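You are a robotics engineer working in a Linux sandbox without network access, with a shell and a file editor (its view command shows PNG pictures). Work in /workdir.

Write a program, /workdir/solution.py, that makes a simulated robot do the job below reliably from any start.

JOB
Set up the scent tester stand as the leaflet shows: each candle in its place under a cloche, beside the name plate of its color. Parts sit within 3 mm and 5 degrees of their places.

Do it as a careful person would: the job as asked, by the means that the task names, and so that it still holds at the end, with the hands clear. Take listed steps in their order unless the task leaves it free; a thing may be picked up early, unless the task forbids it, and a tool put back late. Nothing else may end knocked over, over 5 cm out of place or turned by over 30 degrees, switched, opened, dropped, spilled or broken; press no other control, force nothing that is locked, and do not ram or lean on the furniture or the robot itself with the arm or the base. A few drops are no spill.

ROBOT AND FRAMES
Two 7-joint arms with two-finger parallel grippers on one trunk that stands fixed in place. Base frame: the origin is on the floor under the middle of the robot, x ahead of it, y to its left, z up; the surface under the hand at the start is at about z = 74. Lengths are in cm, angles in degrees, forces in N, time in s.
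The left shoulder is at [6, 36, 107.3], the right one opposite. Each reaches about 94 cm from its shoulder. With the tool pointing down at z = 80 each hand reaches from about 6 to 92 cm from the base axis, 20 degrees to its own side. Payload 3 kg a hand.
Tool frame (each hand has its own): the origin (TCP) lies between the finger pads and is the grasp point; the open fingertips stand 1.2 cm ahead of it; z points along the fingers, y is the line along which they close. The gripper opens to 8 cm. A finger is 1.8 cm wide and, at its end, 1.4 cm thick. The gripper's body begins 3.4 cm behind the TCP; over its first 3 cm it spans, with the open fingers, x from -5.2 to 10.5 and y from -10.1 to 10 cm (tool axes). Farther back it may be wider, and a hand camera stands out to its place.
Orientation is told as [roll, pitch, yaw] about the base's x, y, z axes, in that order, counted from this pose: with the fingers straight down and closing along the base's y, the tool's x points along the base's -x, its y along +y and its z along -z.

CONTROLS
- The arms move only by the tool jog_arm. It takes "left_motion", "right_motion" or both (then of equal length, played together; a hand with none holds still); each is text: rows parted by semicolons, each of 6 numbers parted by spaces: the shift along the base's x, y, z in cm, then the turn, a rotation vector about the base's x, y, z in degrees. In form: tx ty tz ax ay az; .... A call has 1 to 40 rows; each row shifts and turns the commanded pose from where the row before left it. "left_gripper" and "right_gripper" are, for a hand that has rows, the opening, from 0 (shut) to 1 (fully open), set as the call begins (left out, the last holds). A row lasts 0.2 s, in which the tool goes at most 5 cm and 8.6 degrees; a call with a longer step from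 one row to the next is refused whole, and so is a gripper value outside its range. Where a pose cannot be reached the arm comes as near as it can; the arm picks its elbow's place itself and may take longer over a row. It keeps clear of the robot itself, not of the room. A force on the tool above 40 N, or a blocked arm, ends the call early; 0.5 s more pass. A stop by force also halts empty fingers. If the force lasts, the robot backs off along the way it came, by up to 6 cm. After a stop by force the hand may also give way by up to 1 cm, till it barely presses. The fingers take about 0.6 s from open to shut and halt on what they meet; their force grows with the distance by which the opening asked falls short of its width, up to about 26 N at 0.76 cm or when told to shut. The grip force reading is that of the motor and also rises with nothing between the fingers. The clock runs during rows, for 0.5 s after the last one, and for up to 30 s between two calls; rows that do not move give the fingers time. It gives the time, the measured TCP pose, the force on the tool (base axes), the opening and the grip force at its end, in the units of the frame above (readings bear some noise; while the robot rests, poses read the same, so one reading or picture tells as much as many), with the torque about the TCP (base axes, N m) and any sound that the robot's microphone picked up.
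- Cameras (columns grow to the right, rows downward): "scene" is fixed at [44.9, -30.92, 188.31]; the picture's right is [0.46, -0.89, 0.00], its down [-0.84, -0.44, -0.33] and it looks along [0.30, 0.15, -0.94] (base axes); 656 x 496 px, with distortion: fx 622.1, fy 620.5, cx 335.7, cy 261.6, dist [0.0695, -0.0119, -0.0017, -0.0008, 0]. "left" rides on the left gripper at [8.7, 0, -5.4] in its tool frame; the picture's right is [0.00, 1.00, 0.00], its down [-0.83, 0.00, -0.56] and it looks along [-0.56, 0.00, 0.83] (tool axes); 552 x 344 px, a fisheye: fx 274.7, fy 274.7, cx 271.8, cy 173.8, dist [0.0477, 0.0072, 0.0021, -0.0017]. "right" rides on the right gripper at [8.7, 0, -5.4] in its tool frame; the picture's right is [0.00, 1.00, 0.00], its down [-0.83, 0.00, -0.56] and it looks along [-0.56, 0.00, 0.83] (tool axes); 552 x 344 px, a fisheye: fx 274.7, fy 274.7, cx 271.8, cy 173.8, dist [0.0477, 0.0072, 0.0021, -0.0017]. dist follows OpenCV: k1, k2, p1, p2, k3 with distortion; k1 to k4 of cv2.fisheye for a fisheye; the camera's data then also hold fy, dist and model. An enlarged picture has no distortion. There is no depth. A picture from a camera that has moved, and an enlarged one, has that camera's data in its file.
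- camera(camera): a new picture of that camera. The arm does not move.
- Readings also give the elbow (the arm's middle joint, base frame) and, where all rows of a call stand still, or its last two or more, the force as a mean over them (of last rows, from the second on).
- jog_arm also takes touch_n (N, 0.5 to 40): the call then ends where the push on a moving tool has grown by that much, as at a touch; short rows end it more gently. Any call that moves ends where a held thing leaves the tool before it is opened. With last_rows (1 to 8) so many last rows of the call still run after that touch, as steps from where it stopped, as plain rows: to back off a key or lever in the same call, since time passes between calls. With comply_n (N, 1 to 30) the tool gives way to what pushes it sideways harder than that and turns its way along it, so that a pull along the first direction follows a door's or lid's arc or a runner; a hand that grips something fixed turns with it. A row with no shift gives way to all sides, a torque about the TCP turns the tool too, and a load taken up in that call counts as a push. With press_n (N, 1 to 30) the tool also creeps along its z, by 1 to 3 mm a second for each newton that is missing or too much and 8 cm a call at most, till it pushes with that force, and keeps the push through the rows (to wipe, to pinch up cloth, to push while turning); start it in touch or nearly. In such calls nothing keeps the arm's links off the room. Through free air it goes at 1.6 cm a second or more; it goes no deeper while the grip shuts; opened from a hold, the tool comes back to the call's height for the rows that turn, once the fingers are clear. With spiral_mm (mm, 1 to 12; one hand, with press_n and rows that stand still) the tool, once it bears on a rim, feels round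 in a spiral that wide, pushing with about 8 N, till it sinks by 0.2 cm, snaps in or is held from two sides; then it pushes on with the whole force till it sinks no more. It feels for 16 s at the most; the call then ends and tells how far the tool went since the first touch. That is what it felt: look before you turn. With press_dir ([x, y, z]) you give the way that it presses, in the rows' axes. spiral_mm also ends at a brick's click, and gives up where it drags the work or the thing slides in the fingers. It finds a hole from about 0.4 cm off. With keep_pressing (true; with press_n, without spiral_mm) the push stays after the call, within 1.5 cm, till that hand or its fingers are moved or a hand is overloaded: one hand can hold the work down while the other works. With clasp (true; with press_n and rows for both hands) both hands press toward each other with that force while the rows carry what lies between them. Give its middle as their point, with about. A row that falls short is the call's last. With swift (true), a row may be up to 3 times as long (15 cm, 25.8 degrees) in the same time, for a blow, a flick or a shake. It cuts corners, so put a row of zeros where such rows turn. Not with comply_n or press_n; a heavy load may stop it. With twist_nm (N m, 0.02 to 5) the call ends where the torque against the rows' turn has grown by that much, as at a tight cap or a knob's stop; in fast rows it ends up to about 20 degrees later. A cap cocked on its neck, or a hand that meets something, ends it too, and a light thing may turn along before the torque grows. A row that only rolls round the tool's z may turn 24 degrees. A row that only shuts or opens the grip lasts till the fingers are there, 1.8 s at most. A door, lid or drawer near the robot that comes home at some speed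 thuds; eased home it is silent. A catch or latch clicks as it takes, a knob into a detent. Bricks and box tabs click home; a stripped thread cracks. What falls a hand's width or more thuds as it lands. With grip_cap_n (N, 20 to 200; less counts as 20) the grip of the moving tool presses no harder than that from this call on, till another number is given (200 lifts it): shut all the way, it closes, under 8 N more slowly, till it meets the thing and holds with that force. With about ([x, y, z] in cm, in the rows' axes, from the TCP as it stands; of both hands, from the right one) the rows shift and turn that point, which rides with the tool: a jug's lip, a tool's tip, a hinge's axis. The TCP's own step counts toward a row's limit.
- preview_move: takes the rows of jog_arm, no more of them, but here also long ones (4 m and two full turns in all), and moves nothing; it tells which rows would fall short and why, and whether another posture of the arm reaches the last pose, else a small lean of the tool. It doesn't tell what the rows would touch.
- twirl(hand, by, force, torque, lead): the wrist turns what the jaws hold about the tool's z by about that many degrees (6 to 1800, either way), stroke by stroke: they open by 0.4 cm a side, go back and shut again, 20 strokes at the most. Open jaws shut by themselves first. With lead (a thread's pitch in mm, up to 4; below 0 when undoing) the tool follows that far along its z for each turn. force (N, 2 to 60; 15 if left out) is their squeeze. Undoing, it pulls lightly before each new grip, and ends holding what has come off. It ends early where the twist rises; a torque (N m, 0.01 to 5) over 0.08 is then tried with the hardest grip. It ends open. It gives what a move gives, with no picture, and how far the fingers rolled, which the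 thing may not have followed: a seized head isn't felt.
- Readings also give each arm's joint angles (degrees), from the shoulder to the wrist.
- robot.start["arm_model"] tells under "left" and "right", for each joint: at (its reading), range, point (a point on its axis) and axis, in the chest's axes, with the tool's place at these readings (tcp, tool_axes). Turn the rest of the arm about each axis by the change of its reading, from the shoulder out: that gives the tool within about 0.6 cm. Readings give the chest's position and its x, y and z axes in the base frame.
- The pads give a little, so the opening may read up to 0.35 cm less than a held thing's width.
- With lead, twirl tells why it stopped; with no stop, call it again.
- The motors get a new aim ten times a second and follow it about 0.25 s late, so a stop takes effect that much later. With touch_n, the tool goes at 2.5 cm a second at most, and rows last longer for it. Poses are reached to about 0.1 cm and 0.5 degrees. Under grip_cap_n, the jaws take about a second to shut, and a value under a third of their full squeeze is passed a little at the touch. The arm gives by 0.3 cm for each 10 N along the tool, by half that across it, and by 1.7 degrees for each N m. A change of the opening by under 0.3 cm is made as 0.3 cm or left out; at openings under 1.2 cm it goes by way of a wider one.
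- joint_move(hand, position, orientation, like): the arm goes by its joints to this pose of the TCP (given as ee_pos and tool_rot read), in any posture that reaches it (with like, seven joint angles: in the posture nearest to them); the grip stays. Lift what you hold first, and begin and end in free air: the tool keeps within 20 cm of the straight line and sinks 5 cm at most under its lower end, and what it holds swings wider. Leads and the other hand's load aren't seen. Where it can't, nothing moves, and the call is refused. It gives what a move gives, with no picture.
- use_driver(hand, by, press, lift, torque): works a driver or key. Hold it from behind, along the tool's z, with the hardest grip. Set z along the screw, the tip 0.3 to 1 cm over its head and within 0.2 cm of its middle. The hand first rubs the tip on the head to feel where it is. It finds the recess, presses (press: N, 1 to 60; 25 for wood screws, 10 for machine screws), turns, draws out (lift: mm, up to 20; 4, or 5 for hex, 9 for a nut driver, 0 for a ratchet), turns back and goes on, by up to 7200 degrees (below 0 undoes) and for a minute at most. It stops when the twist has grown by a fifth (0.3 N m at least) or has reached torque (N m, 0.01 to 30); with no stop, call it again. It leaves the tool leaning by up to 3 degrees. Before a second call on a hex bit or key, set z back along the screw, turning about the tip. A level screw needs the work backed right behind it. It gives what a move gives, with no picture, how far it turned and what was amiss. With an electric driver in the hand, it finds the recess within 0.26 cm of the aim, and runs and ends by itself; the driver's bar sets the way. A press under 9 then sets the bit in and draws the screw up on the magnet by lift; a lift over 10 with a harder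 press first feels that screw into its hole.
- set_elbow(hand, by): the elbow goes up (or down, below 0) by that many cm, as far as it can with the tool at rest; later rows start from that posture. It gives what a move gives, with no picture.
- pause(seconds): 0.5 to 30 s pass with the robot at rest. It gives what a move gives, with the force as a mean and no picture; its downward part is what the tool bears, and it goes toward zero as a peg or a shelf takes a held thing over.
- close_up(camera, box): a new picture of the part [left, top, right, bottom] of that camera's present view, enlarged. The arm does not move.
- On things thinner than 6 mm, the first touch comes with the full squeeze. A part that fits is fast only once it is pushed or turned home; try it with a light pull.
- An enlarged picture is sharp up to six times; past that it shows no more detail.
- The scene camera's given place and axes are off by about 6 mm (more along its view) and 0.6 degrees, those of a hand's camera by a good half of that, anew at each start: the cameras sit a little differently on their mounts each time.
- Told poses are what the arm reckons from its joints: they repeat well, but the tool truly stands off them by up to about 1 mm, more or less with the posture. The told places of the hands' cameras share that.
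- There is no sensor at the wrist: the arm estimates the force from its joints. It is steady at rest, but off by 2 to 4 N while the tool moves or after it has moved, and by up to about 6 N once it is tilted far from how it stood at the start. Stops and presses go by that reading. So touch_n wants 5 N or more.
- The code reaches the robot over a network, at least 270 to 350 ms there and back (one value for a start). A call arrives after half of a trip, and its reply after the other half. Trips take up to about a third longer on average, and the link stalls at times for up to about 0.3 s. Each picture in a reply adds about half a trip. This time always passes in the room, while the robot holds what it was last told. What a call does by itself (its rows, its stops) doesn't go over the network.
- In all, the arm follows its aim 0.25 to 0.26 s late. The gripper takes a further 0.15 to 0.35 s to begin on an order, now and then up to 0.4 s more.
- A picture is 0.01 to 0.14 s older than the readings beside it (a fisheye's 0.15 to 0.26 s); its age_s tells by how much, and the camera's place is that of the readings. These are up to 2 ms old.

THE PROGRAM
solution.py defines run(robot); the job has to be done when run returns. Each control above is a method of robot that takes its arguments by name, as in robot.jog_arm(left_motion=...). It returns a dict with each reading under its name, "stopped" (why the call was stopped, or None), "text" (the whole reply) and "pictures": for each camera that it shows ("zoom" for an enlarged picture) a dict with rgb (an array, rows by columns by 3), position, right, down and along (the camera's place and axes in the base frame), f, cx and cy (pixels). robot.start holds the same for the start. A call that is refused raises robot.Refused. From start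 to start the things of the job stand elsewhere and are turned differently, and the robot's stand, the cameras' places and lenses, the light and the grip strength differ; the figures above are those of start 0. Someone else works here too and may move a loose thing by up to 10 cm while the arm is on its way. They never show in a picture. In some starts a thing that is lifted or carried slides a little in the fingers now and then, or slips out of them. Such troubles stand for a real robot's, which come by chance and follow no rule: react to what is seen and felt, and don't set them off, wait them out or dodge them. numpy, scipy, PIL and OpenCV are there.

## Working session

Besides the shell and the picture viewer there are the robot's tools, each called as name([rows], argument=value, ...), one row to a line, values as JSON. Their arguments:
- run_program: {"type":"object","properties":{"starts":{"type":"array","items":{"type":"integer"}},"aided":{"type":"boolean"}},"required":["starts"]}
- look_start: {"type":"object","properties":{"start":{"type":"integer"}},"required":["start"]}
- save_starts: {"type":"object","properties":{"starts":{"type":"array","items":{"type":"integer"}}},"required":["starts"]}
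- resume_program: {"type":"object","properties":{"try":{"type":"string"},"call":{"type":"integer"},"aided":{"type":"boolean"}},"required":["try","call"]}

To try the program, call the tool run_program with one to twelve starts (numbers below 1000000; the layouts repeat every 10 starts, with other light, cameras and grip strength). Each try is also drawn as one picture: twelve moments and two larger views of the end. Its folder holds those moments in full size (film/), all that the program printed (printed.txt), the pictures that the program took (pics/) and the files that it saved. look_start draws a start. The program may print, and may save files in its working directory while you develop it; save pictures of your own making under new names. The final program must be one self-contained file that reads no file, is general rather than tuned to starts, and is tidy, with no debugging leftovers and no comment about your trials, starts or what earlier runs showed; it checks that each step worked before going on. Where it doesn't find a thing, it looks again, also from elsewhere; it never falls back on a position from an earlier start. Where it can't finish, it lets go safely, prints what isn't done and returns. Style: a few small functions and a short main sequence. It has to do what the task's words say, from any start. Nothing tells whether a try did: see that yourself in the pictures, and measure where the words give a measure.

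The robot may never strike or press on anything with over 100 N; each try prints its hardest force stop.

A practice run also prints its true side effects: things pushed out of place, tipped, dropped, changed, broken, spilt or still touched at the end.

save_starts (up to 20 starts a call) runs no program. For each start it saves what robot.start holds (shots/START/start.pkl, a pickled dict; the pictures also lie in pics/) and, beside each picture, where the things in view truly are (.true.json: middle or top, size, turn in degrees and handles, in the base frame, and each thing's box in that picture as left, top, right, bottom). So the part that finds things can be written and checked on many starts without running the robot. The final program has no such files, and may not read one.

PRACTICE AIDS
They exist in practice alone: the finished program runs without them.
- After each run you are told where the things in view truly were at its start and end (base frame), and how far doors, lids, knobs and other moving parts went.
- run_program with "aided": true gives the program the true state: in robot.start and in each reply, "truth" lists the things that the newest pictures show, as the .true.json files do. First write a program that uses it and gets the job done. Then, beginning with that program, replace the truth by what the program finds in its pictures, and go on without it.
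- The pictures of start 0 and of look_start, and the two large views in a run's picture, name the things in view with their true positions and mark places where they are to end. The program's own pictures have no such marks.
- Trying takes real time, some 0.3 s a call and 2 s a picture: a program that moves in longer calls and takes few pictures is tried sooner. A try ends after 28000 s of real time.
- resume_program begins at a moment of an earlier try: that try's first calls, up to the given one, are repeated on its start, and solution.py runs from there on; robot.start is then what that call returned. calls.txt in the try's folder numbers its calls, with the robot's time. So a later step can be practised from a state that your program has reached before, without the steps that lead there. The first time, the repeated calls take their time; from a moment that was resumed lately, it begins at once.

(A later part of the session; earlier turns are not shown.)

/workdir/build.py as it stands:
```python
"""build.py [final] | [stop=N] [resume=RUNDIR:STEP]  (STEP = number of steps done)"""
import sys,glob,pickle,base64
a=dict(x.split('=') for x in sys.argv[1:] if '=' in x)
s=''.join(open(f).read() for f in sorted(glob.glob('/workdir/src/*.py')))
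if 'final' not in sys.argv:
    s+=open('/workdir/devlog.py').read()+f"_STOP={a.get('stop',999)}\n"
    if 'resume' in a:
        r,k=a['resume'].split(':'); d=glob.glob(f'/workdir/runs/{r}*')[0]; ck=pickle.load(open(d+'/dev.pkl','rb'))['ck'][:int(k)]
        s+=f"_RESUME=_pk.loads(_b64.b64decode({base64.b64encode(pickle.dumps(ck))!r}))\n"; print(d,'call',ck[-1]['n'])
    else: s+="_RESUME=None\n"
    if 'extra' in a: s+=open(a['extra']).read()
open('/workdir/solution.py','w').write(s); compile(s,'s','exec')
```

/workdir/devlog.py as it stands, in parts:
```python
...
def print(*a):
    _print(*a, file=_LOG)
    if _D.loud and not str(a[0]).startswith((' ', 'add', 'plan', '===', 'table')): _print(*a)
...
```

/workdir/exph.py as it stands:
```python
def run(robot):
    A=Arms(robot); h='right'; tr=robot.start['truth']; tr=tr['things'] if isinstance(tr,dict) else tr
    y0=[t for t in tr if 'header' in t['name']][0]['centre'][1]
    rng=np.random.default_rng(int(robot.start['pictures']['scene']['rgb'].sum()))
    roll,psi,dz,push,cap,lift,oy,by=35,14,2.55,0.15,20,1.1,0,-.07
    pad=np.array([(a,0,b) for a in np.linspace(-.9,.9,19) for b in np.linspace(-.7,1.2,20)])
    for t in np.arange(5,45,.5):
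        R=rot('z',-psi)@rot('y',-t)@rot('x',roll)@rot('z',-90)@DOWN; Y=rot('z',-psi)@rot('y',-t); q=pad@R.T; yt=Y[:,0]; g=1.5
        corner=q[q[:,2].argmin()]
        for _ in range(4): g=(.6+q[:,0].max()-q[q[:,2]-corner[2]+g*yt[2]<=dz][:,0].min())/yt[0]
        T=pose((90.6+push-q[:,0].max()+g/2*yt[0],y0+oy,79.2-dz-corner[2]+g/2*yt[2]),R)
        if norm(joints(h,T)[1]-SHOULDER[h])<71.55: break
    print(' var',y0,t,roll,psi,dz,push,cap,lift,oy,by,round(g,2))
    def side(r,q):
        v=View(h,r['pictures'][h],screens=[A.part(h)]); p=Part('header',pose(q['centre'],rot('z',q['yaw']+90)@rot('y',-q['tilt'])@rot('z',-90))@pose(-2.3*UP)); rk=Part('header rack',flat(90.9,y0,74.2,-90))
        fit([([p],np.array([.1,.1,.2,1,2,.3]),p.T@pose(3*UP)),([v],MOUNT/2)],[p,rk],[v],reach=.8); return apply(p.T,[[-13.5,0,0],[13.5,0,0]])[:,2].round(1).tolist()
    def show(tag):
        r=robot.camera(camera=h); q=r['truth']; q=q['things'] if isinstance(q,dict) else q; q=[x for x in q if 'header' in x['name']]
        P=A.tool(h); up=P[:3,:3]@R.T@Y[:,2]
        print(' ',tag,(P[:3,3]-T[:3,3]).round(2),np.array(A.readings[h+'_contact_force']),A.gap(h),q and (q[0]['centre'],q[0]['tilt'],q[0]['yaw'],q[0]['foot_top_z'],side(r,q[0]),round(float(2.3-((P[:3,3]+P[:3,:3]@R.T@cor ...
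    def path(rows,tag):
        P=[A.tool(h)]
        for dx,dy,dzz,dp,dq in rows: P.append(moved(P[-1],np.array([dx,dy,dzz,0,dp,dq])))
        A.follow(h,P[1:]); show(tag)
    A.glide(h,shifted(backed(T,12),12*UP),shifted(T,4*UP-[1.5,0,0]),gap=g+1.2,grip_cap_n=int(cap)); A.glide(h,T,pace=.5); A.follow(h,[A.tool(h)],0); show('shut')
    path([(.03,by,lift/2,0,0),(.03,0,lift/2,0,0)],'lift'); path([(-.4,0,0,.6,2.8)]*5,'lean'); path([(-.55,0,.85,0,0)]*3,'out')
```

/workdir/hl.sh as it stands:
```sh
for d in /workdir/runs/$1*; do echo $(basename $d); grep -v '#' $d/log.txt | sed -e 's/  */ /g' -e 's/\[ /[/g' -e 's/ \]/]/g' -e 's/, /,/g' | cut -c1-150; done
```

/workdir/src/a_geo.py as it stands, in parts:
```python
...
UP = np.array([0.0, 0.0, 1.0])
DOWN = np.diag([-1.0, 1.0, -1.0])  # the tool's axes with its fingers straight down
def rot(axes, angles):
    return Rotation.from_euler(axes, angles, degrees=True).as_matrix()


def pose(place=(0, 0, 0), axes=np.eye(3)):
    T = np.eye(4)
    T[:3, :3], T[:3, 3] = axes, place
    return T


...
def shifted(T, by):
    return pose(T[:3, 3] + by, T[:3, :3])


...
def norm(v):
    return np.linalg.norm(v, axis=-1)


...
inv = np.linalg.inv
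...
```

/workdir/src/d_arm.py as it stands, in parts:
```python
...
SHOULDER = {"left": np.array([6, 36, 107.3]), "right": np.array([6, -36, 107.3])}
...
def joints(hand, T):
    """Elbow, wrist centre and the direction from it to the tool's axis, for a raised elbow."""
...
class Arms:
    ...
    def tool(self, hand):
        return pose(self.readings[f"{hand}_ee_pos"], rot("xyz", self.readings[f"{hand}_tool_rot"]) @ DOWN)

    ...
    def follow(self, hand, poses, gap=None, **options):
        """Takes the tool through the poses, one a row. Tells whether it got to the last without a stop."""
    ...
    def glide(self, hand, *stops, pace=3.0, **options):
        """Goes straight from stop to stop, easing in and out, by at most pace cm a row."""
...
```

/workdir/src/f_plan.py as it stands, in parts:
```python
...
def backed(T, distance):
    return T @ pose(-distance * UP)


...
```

run_program(starts=[131,132,141,142,135,136], aided=true)

```text
start 131: the program ran to its end; ended at 20 s after 10 calls; force stops 2, the hardest at 60 N; side effects: bar header is still touched; picture: runs/027_start131/film.png
truly, at the start (base frame, cm): walnut stand base middle [75.7, -10.0, 74.8], turned -89.0 degrees; stepped side middle [75.4, -44.3, 83.5], turned -90.0 degrees; stepped side middle [75.4, -50.7, 83.5], turned -90.0 degrees; tester tier middle [72.4, 25.2, 74.6], turned 2.0 degrees; tester tier middle [81.9, 43.3, 74.6], turned 32.0 degrees; header board middle [90.9, -9.0, 76.9], turned -90.0 degrees; purple tester candle middle [74.9, 17.1, 75.2], turned -79.0 degrees; glass cloche middle [59.2, -27.6, 77.2], turned 176.0 degrees; purple name plate middle [79.3, 10.5, 76.6], turned -90.0 degrees; green tester candle middle [69.0, 17.4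, 75.2], turned -178.0 degrees; glass cloche middle [62.8, -35.5, 77.2], turned -49.0 degrees; green name plate middle [84.5, 10.5, 76.6], turned -90.0 degrees; yellow tester candle middle [71.1, 8.6, 75.2], turned -44.0 degrees; glass cloche middle [85.9, -30.6, 77.2], turned -108.0 degrees; yellow name plate middle [79.3, 17.1, 76.6], turned -90.0 degrees; pink tester candle middle [60.1, 7.6, 75.2], turned 98.0 degrees
truly, at the end (base frame, cm): walnut stand base middle [75.6, -10.0, 74.8], turned -89.0 degrees; stepped side middle [75.4, -44.3, 83.5], turned -90.0 degrees; stepped side middle [75.4, -50.7, 83.5], turned -90.0 degrees; tester tier middle [72.4, 25.2, 74.6], turned 2.0 degrees; tester tier middle [81.9, 43.3, 74.6], turned 32.0 degrees; header board middle [90.7, -9.0, 77.0], turned -90.0 degrees; purple tester candle middle [74.9, 17.1, 75.2], turned -79.0 degrees; glass cloche middle [59.2, -27.6, 77.2], turned 176.0 degrees; purple name plate middle [79.3, 10.5, 76.6], turned -90.0 degrees; green tester candle middle [69.0, 17.4, 75.2], turned -178.0 degrees; glass cloche middle [62.8, -35.5, 77.2], turned -49.0 degrees; green name plate middle [84.5, 10.5, 76.6], turned -90.0 degrees; yellow tester candle middle [71.1, 8.6, 75.2], turned -44.0 degrees; glass cloche middle [85.9, -30.6, 77.2], turned -108.0 degrees; yellow name plate middle [79.3, 17.1, 76.6], turned -90.0 degrees; pink tester candle middle [60.1, 7.6, 75.2], turned 98.0 degrees

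start 132: the program ran to its end; ended at 22 s after 10 calls; force stops 0; side effects: none; picture: runs/027_start132/film.png
truly, at the start (base frame, cm): walnut stand base middle [75.5, -9.4, 74.8], turned -85.0 degrees; stepped side middle [75.4, -44.3, 83.5], turned -90.0 degrees; stepped side middle [75.4, -50.7, 83.5], turned -90.0 degrees; tester tier middle [76.5, 25.4, 74.6], turned 3.0 degrees; tester tier middle [75.3, 40.9, 74.6], turned 29.0 degrees; header board middle [90.9, -9.0, 76.9], turned -90.0 degrees; purple tester candle middle [73.4, 15.4, 75.2], turned -103.0 degrees; glass cloche middle [59.0, -25.2, 77.2], turned 2.0 degrees; purple name plate middle [79.3, 10.5, 76.6], turned -90.0 degrees; green tester candle middle [62.7, 14.9, 75.2], turned -103.0 degrees; glass cloche middle [61.7, -37.4, 77.2], turned 156.0 degrees; green name plate middle [84.5, 10.5, 76.6], turned -90.0 degrees; yellow tester candle middle [72.1, 9.4, 75.2], turned 7.0 degrees; glass cloche middle [86.5, -28.9, 77.2], turned -87.0 degrees; yellow name plate middle [79.3, 17.1, 76.6], turned -90.0 degrees; pink tester candle middle [56.5, 7.8, 75.2], turned 91.0 degrees
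truly, at the end (base frame, cm): walnut stand base middle [75.5, -9.4, 74.8], turned -85.0 degrees; stepped side middle [75.4, -44.3, 83.5], turned -90.0 degrees; stepped side middle [75.4, -50.7, 83.5], turned -90.0 degrees; tester tier middle [76.5, 25.4, 74.6], turned 3.0 degrees; tester tier middle [75.3, 40.9, 74.6], turned 29.0 degrees; header board middle [90.9, -9.0, 76.9], turned -90.0 degrees; purple tester candle middle [73.4, 15.4, 75.2], turned -103.0 degrees; glass cloche middle [59.0, -25.2, 77.2], turned 2.0 degrees; purple name plate middle [79.3, 10.5, 76.6], turned -90.0 degrees; green tester candle middle [62.7, 14.9, 75.2], turned -103.0 degrees; glass cloche middle [61.7, -37.4, 77.2], turned 156.0 degrees; green name plate middle [84.5, 10.5, 76.6], turned -90.0 degrees; yellow tester candle middle [72.1, 9.4, 75.2], turned 7.0 degrees; glass cloche middle [86.5, -28.9, 77.2], turned -87.0 degrees; yellow name plate middle [79.3, 17.1, 76.6], turned -90.0 degrees; pink tester candle middle [56.5, 7.8, 75.2], turned 91.0 degrees

start 141: the program ran to its end; ended at 21 s after 10 calls; force stops 0; side effects: none; picture: runs/027_start141/film.png
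truly, at the start (base frame, cm): walnut stand base middle [75.7, -10.0, 74.8], turned -89.0 degrees; stepped side middle [75.4, -44.3, 83.5], turned -90.0 degrees; stepped side middle [75.4, -50.7, 83.5], turned -90.0 degrees; tester tier middle [72.4, 25.2, 74.6], turned 2.0 degrees; tester tier middle [81.9, 43.3, 74.6], turned 32.0 degrees; header board middle [90.9, -9.0, 76.9], turned -90.0 degrees; purple tester candle middle [74.9, 17.1, 75.2], turned -79.0 degrees; glass cloche middle [59.2, -27.6, 77.2], turned 176.0 degrees; purple name plate middle [79.3, 10.5, 76.6], turned -90.0 degrees; green tester candle middle [69.0, 17.4, 75.2], turned -178.0 degrees; glass cloche middle [62.8, -35.5, 77.2], turned -49.0 degrees; green name plate middle [84.5, 10.5, 76.6], turned -90.0 degrees; yellow tester candle middle [71.1, 8.6, 75.2], turned -44.0 degrees; glass cloche middle [85.9, -30.6, 77.2], turned -108.0 degrees; yellow name plate middle [79.3, 17.1, 76.6], turned -90.0 degrees; pink tester candle middle [60.1, 7.6, 75.2], turned 98.0 degrees
truly, at the end (base frame, cm): walnut stand base middle [75.7, -10.0, 74.8], turned -89.0 degrees; stepped side middle [75.4, -44.3, 83.5], turned -90.0 degrees; stepped side middle [75.4, -50.7, 83.5], turned -90.0 degrees; tester tier middle [72.4, 25.2, 74.6], turned 2.0 degrees; tester tier middle [81.9, 43.3, 74.6], turned 32.0 degrees; header board middle [90.9, -8.9, 76.9], turned -90.0 degrees; purple tester candle middle [74.9, 17.1, 75.2], turned -79.0 degrees; glass cloche middle [59.2, -27.6, 77.2], turned 176.0 degrees; purple name plate middle [79.3, 10.5, 76.6], turned -90.0 degrees; green tester candle middle [69.0, 17.4, 75.2], turned -178.0 degrees; glass cloche middle [62.8, -35.5, 77.2], turned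 -49.0 degrees; green name plate middle [84.5, 10.5, 76.6], turned -90.0 degrees; yellow tester candle middle [71.1, 8.6, 75.2], turned -44.0 degrees; glass cloche middle [85.9, -30.6, 77.2], turned -108.0 degrees; yellow name plate middle [79.3, 17.1, 76.6], turned -90.0 degrees; pink tester candle middle [60.1, 7.6, 75.2], turned 98.0 degrees

start 142: the program ran to its end; ended at 20 s after 10 calls; force stops 1, the hardest at 40 N; side effects: none; picture: runs/027_start142/film.png
truly, at the start (base frame, cm): walnut stand base middle [75.5, -9.4, 74.8], turned -85.0 degrees; stepped side middle [75.4, -44.3, 83.5], turned -90.0 degrees; stepped side middle [75.4, -50.7, 83.5], turned -90.0 degrees; tester tier middle [76.5, 25.4, 74.6], turned 3.0 degrees; tester tier middle [75.3, 40.9, 74.6], turned 29.0 degrees; header board middle [90.9, -9.0, 76.9], turned -90.0 degrees; purple tester candle middle [73.4, 15.4, 75.2], turned -103.0 degrees; glass cloche middle [59.0, -25.2, 77.2], turned 2.0 degrees; purple name plate middle [79.3, 10.5, 76.6], turned -90.0 degrees; green tester candle middle [62.7, 14.9, 75.2], turned -103.0 degrees; glass cloche middle [61.7, -37.4, 77.2], turned 156.0 degrees; green name plate middle [84.5, 10.5, 76.6], turned -90.0 degrees; yellow tester candle middle [72.1, 9.4, 75.2], turned 7.0 degrees; glass cloche middle [86.5, -28.9, 77.2], turned -87.0 degrees; yellow name plate middle [79.3, 17.1, 76.6], turned -90.0 degrees; pink tester candle middle [56.5, 7.8, 75.2], turned 91.0 degrees
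truly, at the end (base frame, cm): walnut stand base middle [75.5, -9.4, 74.8], turned -85.0 degrees; stepped side middle [75.4, -44.3, 83.5], turned -90.0 degrees; stepped side middle [75.4, -50.7, 83.5], turned -90.0 degrees; tester tier middle [76.5, 25.4, 74.6], turned 3.0 degrees; tester tier middle [75.3, 40.9, 74.6], turned 29.0 degrees; header board middle [90.9, -9.0, 76.9], turned -90.0 degrees; purple tester candle middle [73.4, 15.4, 75.2], turned -103.0 degrees; glass cloche middle [59.0, -25.2, 77.2], turned 2.0 degrees; purple name plate middle [79.3, 10.5, 76.6], turned -90.0 degrees; green tester candle middle [62.7, 14.9, 75.2], turned -103.0 degrees; glass cloche middle [61.7, -37.4, 77.2], turned 156.0 degrees; green name plate middle [84.5, 10.5, 76.6], turned -90.0 degrees; yellow tester candle middle [72.1, 9.4, 75.2], turned 7.0 degrees; glass cloche middle [86.5, -28.9, 77.2], turned -87.0 degrees; yellow name plate middle [79.3, 17.1, 76.6], turned -90.0 degrees; pink tester candle middle [56.5, 7.8, 75.2], turned 91.0 degrees

start 135: the program ran to its end; ended at 24 s after 11 calls; force stops 1, the hardest at 41 N; side effects: none; picture: runs/027_start135/film.png
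truly, at the start (base frame, cm): walnut stand base middle [74.7, -9.0, 74.8], turned -90.0 degrees; stepped side middle [75.4, -44.3, 83.5], turned -90.0 degrees; stepped side middle [75.4, -50.7, 83.5], turned -90.0 degrees; tester tier middle [76.9, 25.6, 74.6], turned 4.0 degrees; tester tier middle [73.1, 40.1, 74.6], turned -171.0 degrees; header board middle [90.9, -9.0, 76.9], turned -90.0 degrees; purple tester candle middle [72.3, 16.6, 75.2], turned -81.0 degrees; glass cloche middle [64.0, -28.8, 77.2], turned -178.0 degrees; purple name plate middle [79.3, 10.5, 76.6], turned -90.0 degrees; green tester candle middle [61.5, 17.3, 75.2], turned -78.0 degrees; glass cloche middle [61.0, -41.0, 77.2], turned 119.0 degrees; green name plate middle [84.5, 10.5, 76.6], turned -90.0 degrees; yellow tester candle middle [70.9, 8.6, 75.2], turned -88.0 degrees; glass cloche middle [73.1, -28.0, 77.2], turned 40.0 degrees; yellow name plate middle [79.3, 17.1, 76.6], turned -90.0 degrees; pink tester candle middle [62.9, 10.2, 75.2], turned -36.0 degrees
truly, at the end (base frame, cm): walnut stand base middle [74.7, -9.0, 74.8], turned -90.0 degrees; stepped side middle [75.4, -44.3, 83.5], turned -90.0 degrees; stepped side middle [75.4, -50.7, 83.5], turned -90.0 degrees; tester tier middle [76.9, 25.6, 74.6], turned 4.0 degrees; tester tier middle [73.1, 40.1, 74.6], turned -171.0 degrees; header board middle [90.9, -9.1, 76.9], turned -90.0 degrees; purple tester candle middle [72.3, 16.6, 75.2], turned -81.0 degrees; glass cloche middle [64.0, -28.8, 77.2], turned -178.0 degrees; purple name plate middle [79.3, 10.5, 76.6], turned -90.0 degrees; green tester candle middle [61.5, 17.3, 75.2], turned -78.0 degrees; glass cloche middle [61.0, -41.0, 77.2],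 turned 119.0 degrees; green name plate middle [84.5, 10.5, 76.6], turned -90.0 degrees; yellow tester candle middle [70.9, 8.6, 75.2], turned -88.0 degrees; glass cloche middle [73.1, -28.0, 77.2], turned 40.0 degrees; yellow name plate middle [79.3, 17.1, 76.6], turned -90.0 degrees; pink tester candle middle [62.9, 10.2, 75.2], turned -36.0 degrees

start 136: the program ran to its end; ended at 24 s after 11 calls; force stops 0; side effects: bar header is still touched; picture: runs/027_start136/film.png
truly, at the start (base frame, cm): walnut stand base middle [74.7, -9.0, 74.8], turned -90.0 degrees; stepped side middle [75.4, -44.3, 83.5], turned -90.0 degrees; stepped side middle [75.4, -50.7, 83.5], turned -90.0 degrees; tester tier middle [81.1, 28.5, 74.6], turned -2.0 degrees; tester tier middle [82.2, 44.5, 74.6], turned 153.0 degrees; header board middle [90.9, -9.0, 76.9], turned -90.0 degrees; purple tester candle middle [70.7, 17.4, 75.2], turned 72.0 degrees; glass cloche middle [59.1, -23.8, 77.2], turned -102.0 degrees; purple name plate middle [79.3, 10.5, 76.6], turned -90.0 degrees; green tester candle middle [61.3, 19.2, 75.2], turned -44.0 degrees; glass cloche middle [66.9, -35.4, 77.2], turned -83.0 degrees; green name plate middle [84.5, 10.5, 76.6], turned -90.0 degrees; yellow tester candle middle [65.4, 8.9, 75.2], turned 177.0 degrees; glass cloche middle [78.2, -27.5, 77.2], turned 176.0 degrees; yellow name plate middle [79.3, 17.1, 76.6], turned -90.0 degrees; pink tester candle middle [59.4, 1.1, 75.2], turned 32.0 degrees
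truly, at the end (base frame, cm): walnut stand base middle [74.7, -9.0, 74.8], turned -90.0 degrees; stepped side middle [75.4, -44.3, 83.5], turned -90.0 degrees; stepped side middle [75.4, -50.7, 83.5], turned -90.0 degrees; tester tier middle [81.1, 28.5, 74.6], turned -2.0 degrees; tester tier middle [82.2, 44.5, 74.6], turned 153.0 degrees; header board middle [88.6, -8.8, 79.5], turned -89.0 degrees; purple tester candle middle [70.7, 17.4, 75.2], turned 72.0 degrees; glass cloche middle [59.1, -23.8, 77.2], turned -102.0 degrees; purple name plate middle [79.3, 10.5, 76.6], turned -90.0 degrees; green tester candle middle [61.3, 19.2, 75.2], turned -44.0 degrees; glass cloche middle [66.9, -35.4, 77.2], turned -83.0 degrees; green name plate middle [84.5, 10.5, 76.6], turned -90.0 degrees; yellow tester candle middle [65.4, 8.9, 75.2], turned 177.0 degrees; glass cloche middle [78.2, -27.5, 77.2], turned 176.0 degrees; yellow name plate middle [79.3, 17.1, 76.6], turned -90.0 degrees; pink tester candle middle [59.4, 1.1, 75.2], turned 32.0 degrees
```

```bash
cd /workdir && sh hl.sh 027
```

```text
027_start131
 var -9.0 31.0 35 14 2.55 0.15 20 1.1 0 -0.07 2.01
 shut [-0.37 0.1 -0.15] [-19.8 -3. 7.4] 1.56 ([90.7,-9.0,76.9],6,-90.0,[74.6,79.2],[74.8,74.7],2.46) 
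 lift [-0.47 0.15 -0.19] [14.3 6.4 -15.] 1.41 ([90.7,-9.0,76.9],7,-90.0,[74.6,79.3],[74.4,74.9],2.43) 
 lean [-0.54 -0.1 0.34] [-2. -1.2 2.7] 1.35 ([90.7,-9.0,77.0],7,-90.0,[74.6,79.3],[74.5,74.8],2.05) the force on the tool passed 
 out [-0.61 -0.13 0.48] [6.3 2.9 -2.4] 1.26 ([90.7,-9.0,77.0],7,-90.0,[74.6,79.3],[74.6,74.7],1.89) the force on the tool passed 
027_start132
 var -9.0 31.0 35 14 2.55 0.15 20 1.1 0 -0.07 2.01
 shut [-0.17 0.03 0.03] [-14.7 -0.6 6.7] 1.73 ([90.9,-9.0,76.9],2,-90.0,[74.6,79.2],[74.6,74.6],2.32) 
 lift [-0.28 0.05 0.58] [-12. 0.4 -4.4] 1.63 ([90.8,-9.0,77.4],3,-90.0,[75.0,79.8],[75.0,75.2],2.27) 
 lean [-1.26 -0.28 1.69] [24.7 4.4 4.1] 0.84 ([90.4,-9.0,77.6],13,-90.0,[75.1,80.2],[75.2,75.6],1.19) 
 out [-3.53 -0.09 3.51] [1.3 0.1 -0.7] 0.0 ([90.9,-9.0,76.9],0,-90.0,[74.6,79.2],[74.6,74.6],-2.36) the held thing left the tool;
027_start135
 var -9.0 31.0 35 14 2.55 0.15 20 1.1 0 -0.07 2.01
 shut [-0.3 0.06 -0.03] [-15.1 0.2 9.2] 1.6 ([90.7,-9.0,76.9],6,-90.0,[74.6,79.2],[74.6,74.5],2.4) 
 lift [-0.45 0.15 0.38] [-11.9 3.4 -3.6] 1.5 ([90.7,-9.0,77.3],7,-90.0,[74.7,80.0],[74.6,75.3],2.31) 
 lean [-1.06 -0.35 1.82] [36.1 5.7 3.5] 0.99 ([90.6,-9.0,77.6],8,-90.0,[74.7,80.5],[74.8,75.8],1.08) 
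 out [-1.4 -0.52 2.64] [-2.3 0.4 0.6] 0.0 ([90.9,-9.1,76.9],0,-90.0,[74.6,79.2],[74.6,74.5],-0.55) the force on the tool passed 
027_start136
 var -9.0 31.0 35 14 2.55 0.15 20 1.1 0 -0.07 2.01
 shut [-0.31 -0.01 -0.04] [-8.5 -3.3 3.6] 1.6 ([90.7,-9.0,76.9],5,-90.0,[74.6,79.2],[74.3,74.6],2.41) 
 lift [-0.37 0.01 0.49] [-11.2 -2.6 -4.4] 1.52 ([90.7,-9.0,77.3],5,-90.0,[74.9,79.8],[74.6,75.1],2.27) 
 lean [-1.11 -0.33 1.83] [35.2 3.7 2.2] 0.91 ([90.5,-9.0,77.7],10,-90.0,[74.9,80.5],[74.8,75.8],1.18) 
 out [-3.56 -0.17 3.61] [1.5 0.1 -1.2] 0.53 ([88.6,-8.8,79.5],28,-89.0,[77.0,82.0],[77.8,77.3],0.93) 
027_start141
 var -9.0 31.0 35 14 2.55 0.15 20 1.1 0 -0.07 2.01
 shut [-0.15 0. 0.18] [-8.8 -4.5 6.2] 1.76 ([90.9,-9.0,76.9],0,-90.0,[74.6,79.2],[74.6,74.7],2.21) 
 lift [-0.29 0.07 0.78] [-10.4 -1.3 -1.7] 1.62 ([90.9,-9.0,77.3],3,-90.0,[74.7,80.0],[74.6,75.3],1.96) 
 lean [-1.12 -0.28 2.01] [29.1 1.8 5.2] 0.73 ([90.6,-8.9,77.4],7,-90.0,[74.6,80.2],[74.8,75.5],0.71) 
 out [-3.1 -0.04 3.] [0.3 -3.5 -0.7] 0.0 ([90.9,-8.9,76.9],0,-90.0,[74.6,79.2],[74.5,74.5],-1.7) the held thing left the tool;
027_start142
 var -9.0 31.0 35 14 2.55 0.15 20 1.1 0 -0.07 2.01
 shut [-0.24 -0.03 -0.03] [-10.2 -1.1 3.9] 1.68 ([90.8,-9.0,76.9],3,-90.0,[74.6,79.2],[74.8,74.6],2.4) 
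 lift [-0.34 0.01 0.56] [-9. 1.6 -6.4] 1.58 ([90.8,-9.0,77.3],4,-90.0,[74.8,79.8],[74.9,75.2],2.17) 
 lean [-0.85 -0.26 0.99] [5. 0.7 -0.3] 1.02 ([90.6,-9.0,77.2],8,-90.0,[74.8,79.6],[74.9,75.0],1.55) the force on the tool passed 
 out [-2.5 -0.11 3.52] [1. 2.2 -2.4] 0.0 ([90.9,-9.0,76.9],0,-90.0,[74.6,79.2],[74.6,74.6],-1.86) the held thing left the tool;
```

```bash
cd /workdir
cat > t8.py <<'E'
from dv import *
pad=np.array([(a,0,b) for a in np.linspace(-.9,.9,19) for b in np.linspace(-.7,1.2,20)])
for y0 in (-9,-14,-19):
  for oy in (-12.3,-10):
    out=[]
    for roll in (-10,0,10,20,30,40):
      for t in np.arange(5,45,.5):
        R=rot('y',-t)@rot('x',roll)@rot('z',-90)@DOWN
        T=pose((90.85,y0+oy,78.0),R)
        if norm(joints('right',T)[1]-SHOULDER['right'])<71.45: break
      out.append(t)
    print(y0,oy,out)
E
python t8.py
```

```text
-9 -12.3 [np.float64(26.0), np.float64(22.5), np.float64(21.5), np.float64(21.5), np.float64(23.5), np.float64(28.0)]
-9 -10 [np.float64(28.5), np.float64(25.0), np.float64(23.0), np.float64(23.0), np.float64(25.0), np.float64(29.5)]
-14 -12.3 [np.float64(21.5), np.float64(19.5), np.float64(19.0), np.float64(19.5), np.float64(22.0), np.float64(27.0)]
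-14 -10 [np.float64(23.5), np.float64(21.0), np.float64(19.5), np.float64(20.0), np.float64(22.5), np.float64(27.5)]
-19 -12.3 [np.float64(19.0), np.float64(17.5), np.float64(17.5), np.float64(19.0), np.float64(22.0), np.float64(28.5)]
-19 -10 [np.float64(20.0), np.float64(18.5), np.float64(18.0), np.float64(19.0), np.float64(22.0), np.float64(27.5)]
```

```bash
cd /workdir && cp exph.py exph_mixed.py && python - <<'E'
s=open('exph.py').read()
a=s.index("    roll,psi,dz"); b=s.index("    def side")
s=s[:a]+"""    dz,push,cap,oy,tip=2.6,0.05,20,-12.2,7
    for t in np.arange(5,45,.5):
        R=rot('y',-t)@rot('z',90)@DOWN; Y=rot('y',-t); c,sn=np.cos(np.radians(t)),np.sin(np.radians(t)); g=(.6+1.9*sn)/c; corner=np.array([0,0,1.2])@R.T
        T=pose((90.6+push-1.2*sn+g/2*c,y0+oy,79.2-dz+1.2*c+g/2*sn),R)
        if norm(joints(h,T)[1]-SHOULDER[h])<71.4: break
    print(' var',y0,t,dz,push,cap,oy,tip,round(g,2))
"""+s[b:]
a=s.index("    A.glide(h,shifted(backed")
s=s[:a]+"""    A.glide(h,shifted(backed(T,12),12*UP),shifted(T,4*UP-[1.0,0,0]),gap=g+1.0,grip_cap_n=int(cap)); A.glide(h,T,pace=.5); A.follow(h,[A.tool(h)],0); show('shut')
    piv=pose((90.9,y0-13.5,75.7)); P=A.tool(h); A.follow(h,[piv@pose(axes=rot('x',a))@inv(piv)@P for a in np.linspace(0,tip,5)[1:]]); show('tip')
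    path([(0,0,.4,0,0)]*2+[(-.1,0,.2,0,0)]*4,'lift'); path([(-.35,0,.85,0,0)]*3,'out')
"""
s=s.replace("P[:3,3]+P[:3,:3]@R.T@corner)-q[0]['centre'])@up),2)","P[:3,3]+P[:3,:3]@R.T@corner)-q[0]['centre'])@up),2)")
open('exph.py','w').write(s)
E
python build.py extra=exph.py
```

```text
(no output)
```

run_program(starts=[131,132,103], aided=true)

```text
start 131: the program ran to its end; ended at 20 s after 10 calls; force stops 0; side effects: bar header is still touched; picture: runs/028_start131/film.png
truly, at the start (base frame, cm): walnut stand base middle [75.7, -10.0, 74.8], turned -89.0 degrees; stepped side middle [75.4, -44.3, 83.5], turned -90.0 degrees; stepped side middle [75.4, -50.7, 83.5], turned -90.0 degrees; tester tier middle [72.4, 25.2, 74.6], turned 2.0 degrees; tester tier middle [81.9, 43.3, 74.6], turned 32.0 degrees; header board middle [90.9, -9.0, 76.9], turned -90.0 degrees; purple tester candle middle [74.9, 17.1, 75.2], turned -79.0 degrees; glass cloche middle [59.2, -27.6, 77.2], turned 176.0 degrees; purple name plate middle [79.3, 10.5, 76.6], turned -90.0 degrees; green tester candle middle [69.0, 17.4, 75.2], turned -178.0 degrees; glass cloche middle [62.8, -35.5, 77.2], turned -49.0 degrees; green name plate middle [84.5, 10.5, 76.6], turned -90.0 degrees; yellow tester candle middle [71.1, 8.6, 75.2], turned -44.0 degrees; glass cloche middle [85.9, -30.6, 77.2], turned -108.0 degrees; yellow name plate middle [79.3, 17.1, 76.6], turned -90.0 degrees; pink tester candle middle [60.1, 7.6, 75.2], turned 98.0 degrees
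truly, at the end (base frame, cm): walnut stand base middle [75.7, -10.0, 74.8], turned -89.0 degrees; stepped side middle [75.4, -44.3, 83.5], turned -90.0 degrees; stepped side middle [75.4, -50.7, 83.5], turned -90.0 degrees; tester tier middle [72.4, 25.2, 74.6], turned 2.0 degrees; tester tier middle [81.9, 43.3, 74.6], turned 32.0 degrees; header board middle [90.4, -9.2, 81.2], turned -93.0 degrees; purple tester candle middle [74.9, 17.1, 75.2], turned -79.0 degrees; glass cloche middle [59.2, -27.6, 77.2], turned 176.0 degrees; purple name plate middle [79.3, 10.5, 76.6], turned -90.0 degrees; green tester candle middle [69.0, 17.4, 75.2], turned -178.0 degrees; glass cloche middle [62.8, -35.5, 77.2], turned -49.0 degrees; green name plate middle [84.5, 10.5, 76.6], turned -90.0 degrees; yellow tester candle middle [71.1, 8.6, 75.2], turned -44.0 degrees; glass cloche middle [85.9, -30.6, 77.2], turned -108.0 degrees; yellow name plate middle [79.3, 17.1, 76.6], turned -90.0 degrees; pink tester candle middle [60.1, 7.6, 75.2], turned 98.0 degrees

start 132: the program ran to its end; ended at 21 s after 10 calls; force stops 0; side effects: bar header is still touched; picture: runs/028_start132/film.png
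truly, at the start (base frame, cm): walnut stand base middle [75.5, -9.4, 74.8], turned -85.0 degrees; stepped side middle [75.4, -44.3, 83.5], turned -90.0 degrees; stepped side middle [75.4, -50.7, 83.5], turned -90.0 degrees; tester tier middle [76.5, 25.4, 74.6], turned 3.0 degrees; tester tier middle [75.3, 40.9, 74.6], turned 29.0 degrees; header board middle [90.9, -9.0, 76.9], turned -90.0 degrees; purple tester candle middle [73.4, 15.4, 75.2], turned -103.0 degrees; glass cloche middle [59.0, -25.2, 77.2], turned 2.0 degrees; purple name plate middle [79.3, 10.5, 76.6], turned -90.0 degrees; green tester candle middle [62.7, 14.9, 75.2], turned -103.0 degrees; glass cloche middle [61.7, -37.4, 77.2], turned 156.0 degrees; green name plate middle [84.5, 10.5, 76.6], turned -90.0 degrees; yellow tester candle middle [72.1, 9.4, 75.2], turned 7.0 degrees; glass cloche middle [86.5, -28.9, 77.2], turned -87.0 degrees; yellow name plate middle [79.3, 17.1, 76.6], turned -90.0 degrees; pink tester candle middle [56.5, 7.8, 75.2], turned 91.0 degrees
truly, at the end (base frame, cm): walnut stand base middle [75.5, -9.4, 74.8], turned -85.0 degrees; stepped side middle [75.4, -44.3, 83.5], turned -90.0 degrees; stepped side middle [75.4, -50.7, 83.5], turned -90.0 degrees; tester tier middle [76.5, 25.4, 74.6], turned 3.0 degrees; tester tier middle [75.3, 40.9, 74.6], turned 29.0 degrees; header board middle [91.1, -9.5, 79.7], turned -96.0 degrees; purple tester candle middle [73.4, 15.4, 75.2], turned -103.0 degrees; glass cloche middle [59.0, -25.2, 77.2], turned 2.0 degrees; purple name plate middle [79.3, 10.5, 76.6], turned -90.0 degrees; green tester candle middle [62.7, 14.9, 75.2], turned -103.0 degrees; glass cloche middle [61.7, -37.4, 77.2], turned 156.0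 degrees; green name plate middle [84.5, 10.5, 76.6], turned -90.0 degrees; yellow tester candle middle [72.1, 9.4, 75.2], turned 7.0 degrees; glass cloche middle [86.5, -28.9, 77.2], turned -87.0 degrees; yellow name plate middle [79.3, 17.1, 76.6], turned -90.0 degrees; pink tester candle middle [56.5, 7.8, 75.2], turned 91.0 degrees

start 103: the program ran to its end; ended at 25 s after 11 calls; force stops 0; side effects: bar header is still touched; picture: runs/028_start103/film.png
truly, at the start (base frame, cm): walnut stand base middle [72.8, -15.4, 74.8], turned -90.0 degrees; stepped side middle [75.4, -49.3, 83.5], turned -90.0 degrees; stepped side middle [75.4, -55.7, 83.5], turned -90.0 degrees; tester tier middle [77.4, 21.7, 74.6], turned 1.0 degrees; tester tier middle [78.0, 37.5, 74.6], turned 9.0 degrees; header board middle [90.9, -14.0, 76.9], turned -90.0 degrees; purple tester candle middle [74.3, 11.9, 75.2], turned -135.0 degrees; glass cloche middle [66.1, -34.2, 77.2], turned 90.0 degrees; purple name plate middle [79.3, 5.5, 76.6], turned -90.0 degrees; green tester candle middle [60.8, 9.1, 75.2], turned -2.0 degrees; glass cloche middle [61.5, -44.9, 77.2], turned 96.0 degrees; green name plate middle [84.5, 5.5, 76.6], turned -90.0 degrees; yellow tester candle middle [71.2, 2.6, 75.2], turned -112.0 degrees; glass cloche middle [83.1, -35.6, 77.2], turned -99.0 degrees; yellow name plate middle [79.3, 12.1, 76.6], turned -90.0 degrees; pink tester candle middle [60.4, 2.3, 75.2], turned 175.0 degrees
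truly, at the end (base frame, cm): walnut stand base middle [72.8, -15.4, 74.8], turned -90.0 degrees; stepped side middle [75.4, -49.3, 83.5], turned -90.0 degrees; stepped side middle [75.4, -55.7, 83.5], turned -90.0 degrees; tester tier middle [77.4, 21.7, 74.6], turned 1.0 degrees; tester tier middle [78.0, 37.5, 74.6], turned 9.0 degrees; header board middle [90.5, -14.2, 80.9], turned -93.0 degrees; purple tester candle middle [74.3, 11.9, 75.2], turned -135.0 degrees; glass cloche middle [66.1, -34.2, 77.2], turned 90.0 degrees; purple name plate middle [79.3, 5.5, 76.6], turned -90.0 degrees; green tester candle middle [60.8, 9.1, 75.2], turned -2.0 degrees; glass cloche middle [61.5, -44.9, 77.2], turned 96.0 degrees; green name plate middle [84.5, 5.5, 76.6], turned -90.0 degrees; yellow tester candle middle [71.2, 2.6, 75.2], turned -112.0 degrees; glass cloche middle [83.1, -35.6, 77.2], turned -99.0 degrees; yellow name plate middle [79.3, 12.1, 76.6], turned -90.0 degrees; pink tester candle middle [60.4, 2.3, 75.2], turned 175.0 degrees
```

```bash
cd /workdir && sh hl.sh 028
```

```text
028_start103
 var -14.0 20.0 2.6 0.05 20 -12.2 7 1.33
 shut [-0.29 0.01 -0.06] [-11.8 2.3 3.5] 1.0 ([90.7,-14.0,76.9],6,-90.0,[74.6,79.2],[74.5,74.7],2.51) 
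 tip [-0.29 -0.21 -0.07] [-11.4 1.2 1.2] 0.98 ([90.7,-14.1,77.4],7,-90.0,[74.6,80.2],[75.4,74.7],1.64) 
 lift [-0.36 -0.3 1.67] [-1.3 2. -0.4] 0.6 ([91.5,-14.2,78.3],20,-93.0,[75.7,80.9],[76.1,76.2],0.54) 
 out [-1.45 -0.33 4.23] [-0.4 1.9 0.5] 0.6 ([90.5,-14.2,80.9],20,-93.0,[78.2,83.5],[78.6,79.1],0.54) 
028_start131
 var -9.0 23.0 2.6 0.05 20 -12.2 7 1.46
 shut [-0.29 0.05 -0.07] [-9. 1.4 3.3] 1.17 ([90.8,-9.0,76.9],5,-90.0,[74.6,79.2],[74.5,74.7],2.5) 
 tip [-0.33 -0.11 -0.1] [-11.2 2.6 0.] 1.11 ([90.7,-9.1,77.2],6,-90.0,[74.6,79.9],[75.0,74.7],1.47) 
 lift [-0.4 -0.27 1.7] [0.7 1.2 -1.1] 0.6 ([91.5,-9.2,78.7],23,-93.0,[76.4,81.1],[76.6,76.3],0.88) 
 out [-1.52 -0.27 4.19] [1.9 -0.1 -1.9] 0.6 ([90.4,-9.2,81.3],23,-93.0,[78.9,83.6],[79.2,79.3],1.01) 
028_start132
 var -9.0 23.0 2.6 0.05 20 -12.2 7 1.46
 shut [-0.21 0.04 0.02] [-9.2 0.3 2.3] 1.19 ([90.8,-9.0,76.9],4,-90.0,[74.6,79.2],[74.4,74.7],2.42) 
 tip [-0.33 -0.16 -0.03] [-12.6 1.5 0.1] 1.09 ([90.7,-9.1,77.3],6,-90.0,[74.6,80.0],[75.2,74.7],1.5) 
 lift [-0.33 -0.27 1.87] [0.6 0.2 -0.1] 0.6 ([92.1,-9.4,77.8],24,-96.0,[74.5,81.1],[75.9,75.4],-0.31) 
 out [-1.44 -0.33 4.26] [-0.2 -0.8 1.3] 0.6 ([91.1,-9.5,79.7],24,-96.0,[75.8,83.6],[77.4,78.0],-0.84) 
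```

```bash
cd /workdir && ls runs/028_start131/pics | grep png | tr '\n' ' '; python - <<'E'
import cv2,glob,numpy as np
rows=[]
for s in ('103','131','132'):
    f=sorted(glob.glob(f'runs/028_start{s}/pics/*right.png'))
    ims=[cv2.imread(x) for x in f]
    rows.append(np.hstack([cv2.convertScaleAbs(i,alpha=1.6)[20:344,120:430] for i in (ims[-7 if len(ims)>7 else 0],ims[-5],ims[-3],ims[-1])]))
cv2.imwrite('tmp/a.png',np.vstack(rows))
E
```

```text
000_left.png 000_right.png 000_scene.png 006_right.png 008_right.png 010_right.png 013_right.png 
```

View /workdir/tmp/a.png

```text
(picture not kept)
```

```bash
cd /workdir
cat mock.py mk.sh; for n in 4 7 8; do tail -n 6 /tmp/mock$n/log.txt | cut -c1-200; done
```

```text
"""kinematic mock: python mock.py LAYOUT"""
import sys,glob,pickle,time,os
n=int(sys.argv[1]); os.makedirs(f'/tmp/mock{n}',exist_ok=True); os.chdir(f'/tmp/mock{n}')
for f in sorted(glob.glob('/workdir/src/*.py')): exec(compile(open(f).read(),f,'exec'),globals())
start=pickle.load(open(f'/workdir/shots/{n}/start.pkl','rb'))
ck=pickle.load(open(f'/workdir/runs/013_start10{n}/dev.pkl','rb'))['ck'][0]
class Fake:
    Refused=ValueError
    def __init__(s):
        s.start=start; s.r={k:v for k,v in start.items()}; s.T={h:pose(start[h+'_ee_pos'],rot('xyz',start[h+'_tool_rot'])@DOWN) for h in HANDS}; s.b=None
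    def jog_arm(s,**a):
        h='left' if 'left_motion' in a else 'right'; b=s.b; worst=(9,None); wa=9
        if h+'_gripper' in a: s.r[h+'_finger_gap']=max(a[h+'_gripper']*8,getattr(s,'width',0) if a[h+'_gripper']==0 else 0)
        others=[p for p in b.around() if p is not getattr(s,'held',None)]; S=Solids(others); own=[p for p in others for _ in p.shape.solids]
        ob=b.balls(OTHER[h])[::3]
        for row in a[h+'_motion'].split(';'):
            d=np.array(row.split(),float); assert norm(d[:3])<=5 and norm(d[3:])<=8.6,d
            s.T[h]=moved(s.T[h],d); s.r['t']+=.2
            if norm(d)>.3:
                B=arm_balls(h,s.T[h],s.r[h+'_finger_gap']); r=S.room(B); wa=min(wa,apart(B[::3],ob))
                if r.min()<worst[0]: worst=(r.min(),own[r.argmin()].name,s.T[h][:3,3].round(1))
                if not reaches(h,s.T[h],-.1): print('  !unreach',h,bearing(s.T[h]))
        if worst[0]<0: print('  !near',h,worst)
        if wa<1: print('  !arms',h,round(wa,1),s.T[h][:3,3])
        s.r[h+'_ee_pos']=s.T[h][:3,3]; s.r[h+'_tool_rot']=Rotation.from_matrix(s.T[h][:3,:3]@DOWN).as_euler('xyz',degrees=True); s.r['stopped']=None
        return dict(s.r)
F=Fake()
def survey(b):
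    b.parts=[Part(k,T,c) for k,c,T in ck['parts']]; b.stand=[b.parts[0]]; b.table=ck['table']; F.b=b
    for p in b.parts: p.T=flat(*p.T[:2,3],b.table+FOOT.get(p.kind,0),yaw_of(p.T))
    b.kit('header')[0].T[0,3]=90.9
Bench.survey=survey
Bench.look=lambda *a,**k:None
Bench.refit=lambda *a,**k:1
Bench.measure=lambda b,part,hand,supports=(),*a,**k:dict.fromkeys([part,*supports],1)
_pick=pick
def pick(b,part,plan):
    F.held=part; F.width=plan.hold.width; return _pick(b,part,plan)
exec(open('/workdir/devlog.py').read()); _STOP=99; _RESUME=None; _D.verbose=False
Bench.refit=lambda *a,**k:1
Bench.measure=lambda b,part,hand,supports=(),*a,**k:dict.fromkeys([part,*supports],1)
run(F)
def why(part,T,hands=HANDS,holds=None,pitches=(0,10,-10,18,-18,25,-25,30,35),without=()):
    b=F.b; others=b.around(part,*without)+[Part(part.kind,T)]; S=Solids(others); own=[p for p in others for _ in p.shape.solids]
    for hand,hold,pitch in product(hands,holds or HOLDS[part.kind],pitches):
        height = hold.tips + 1.2 * np.cos(np.radians(pitch)) + 0.9 * abs(np.sin(np.radians(pitch)))
        grip, gap = aimed((hold.x, hold.y, height), hold.yaw, pitch), max(hold.width + 0.8, 2); res=[]
        for turn in turns(part):
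            P0=T@turn@grip
            if not reaches(hand,P0,.1): continue
            w=[]
            for i,P in enumerate([P0, *(backed(P0, d) for d in (2, 6, 12)), shifted(P0, 4 * UP), shifted(P0, 10 * UP), shifted(backed(P0, 12), 6 * UP)]):
                B=arm_balls(hand,drawn_in(hand,P),gap); D=S.distances(B[:,:3])-B[:,3]; k,j=np.unravel_index(D.argmin(),D.shape)
                w.append((round(float(D.min()),2),own[k].name,i,apply(inv(P),B[j,:3]).round(1).tolist(),round(float(bearing(P0)[5]))))
            res.append(min(w))
        if res: _print(hand,hold.yaw,hold.tips,pitch,max(res))
if len(sys.argv)>2: b=F.b; base=b.stand[0]; exec(sys.argv[2])
export OMP_NUM_THREADS=1 OPENBLAS_NUM_THREADS=1
printf '%s\n' "$@" | xargs -P2 -I{} sh -c 'timeout 280 python /workdir/mock.py {} > /tmp/mock{}.out 2>&1'
for n in "$@"; do echo "--- $n: $(grep -v checkpoints /tmp/mock$n.out | tail -3) $(grep -o 'cpu=.*' /tmp/mock$n.out)"; done
plan pink plate ->[71.   29.96 73.97] left cost 1.86 (90.0, 4.4, 0.0, 0.0, 2.4, 0.0, 0.0) tool0 [ 84.66  12.25  78.31   0.   -10.    -0.78] tool1 [ 71.    29.96  77.71   0.   -10.    90.  ] 0.3s
plan pink plate ->[ 70.72 -11.24  83.77] None 0.1s
plan pink plate ->[74.   31.96 73.97] left cost 1.85 (90.0, 4.4, 0.0, 0.0, 2.4, 0.0, 0.0) tool0 [ 84.66  12.25  78.31   0.   -10.    -0.78] tool1 [ 74.    31.96  77.71   0.   -10.    90.  ] 0.3s
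plan pink plate ->[ 70.72 -11.24  83.77] None 0.1s
Not finished: there is no way to move the pink plate.
checkpoints [0, 19, 30, 43, 57, 71, 85, 100, 113, 126] cpu=27
plan green plate ->[68.   20.95 73.89] None 0.6s
plan green plate ->[74.   24.95 73.89] None 0.4s
plan green plate ->[65.   18.95 73.89] None 0.7s
plan green plate ->[74.   14.95 73.89] None 0.5s
Not finished: there is no way to move the green plate.
checkpoints [0, 9, 20, 33, 47, 61, 76, 91] cpu=21
plan green plate ->[77.   25.56 73.85] None 0.4s
plan green plate ->[77.   15.56 73.85] None 0.4s
plan green plate ->[71.   23.56 73.85] None 0.5s
plan green plate ->[68.   21.56 73.85] None 0.5s
Not finished: there is no way to move the green plate.
checkpoints [0, 24, 35, 48, 62, 76, 90, 105] cpu=29
```

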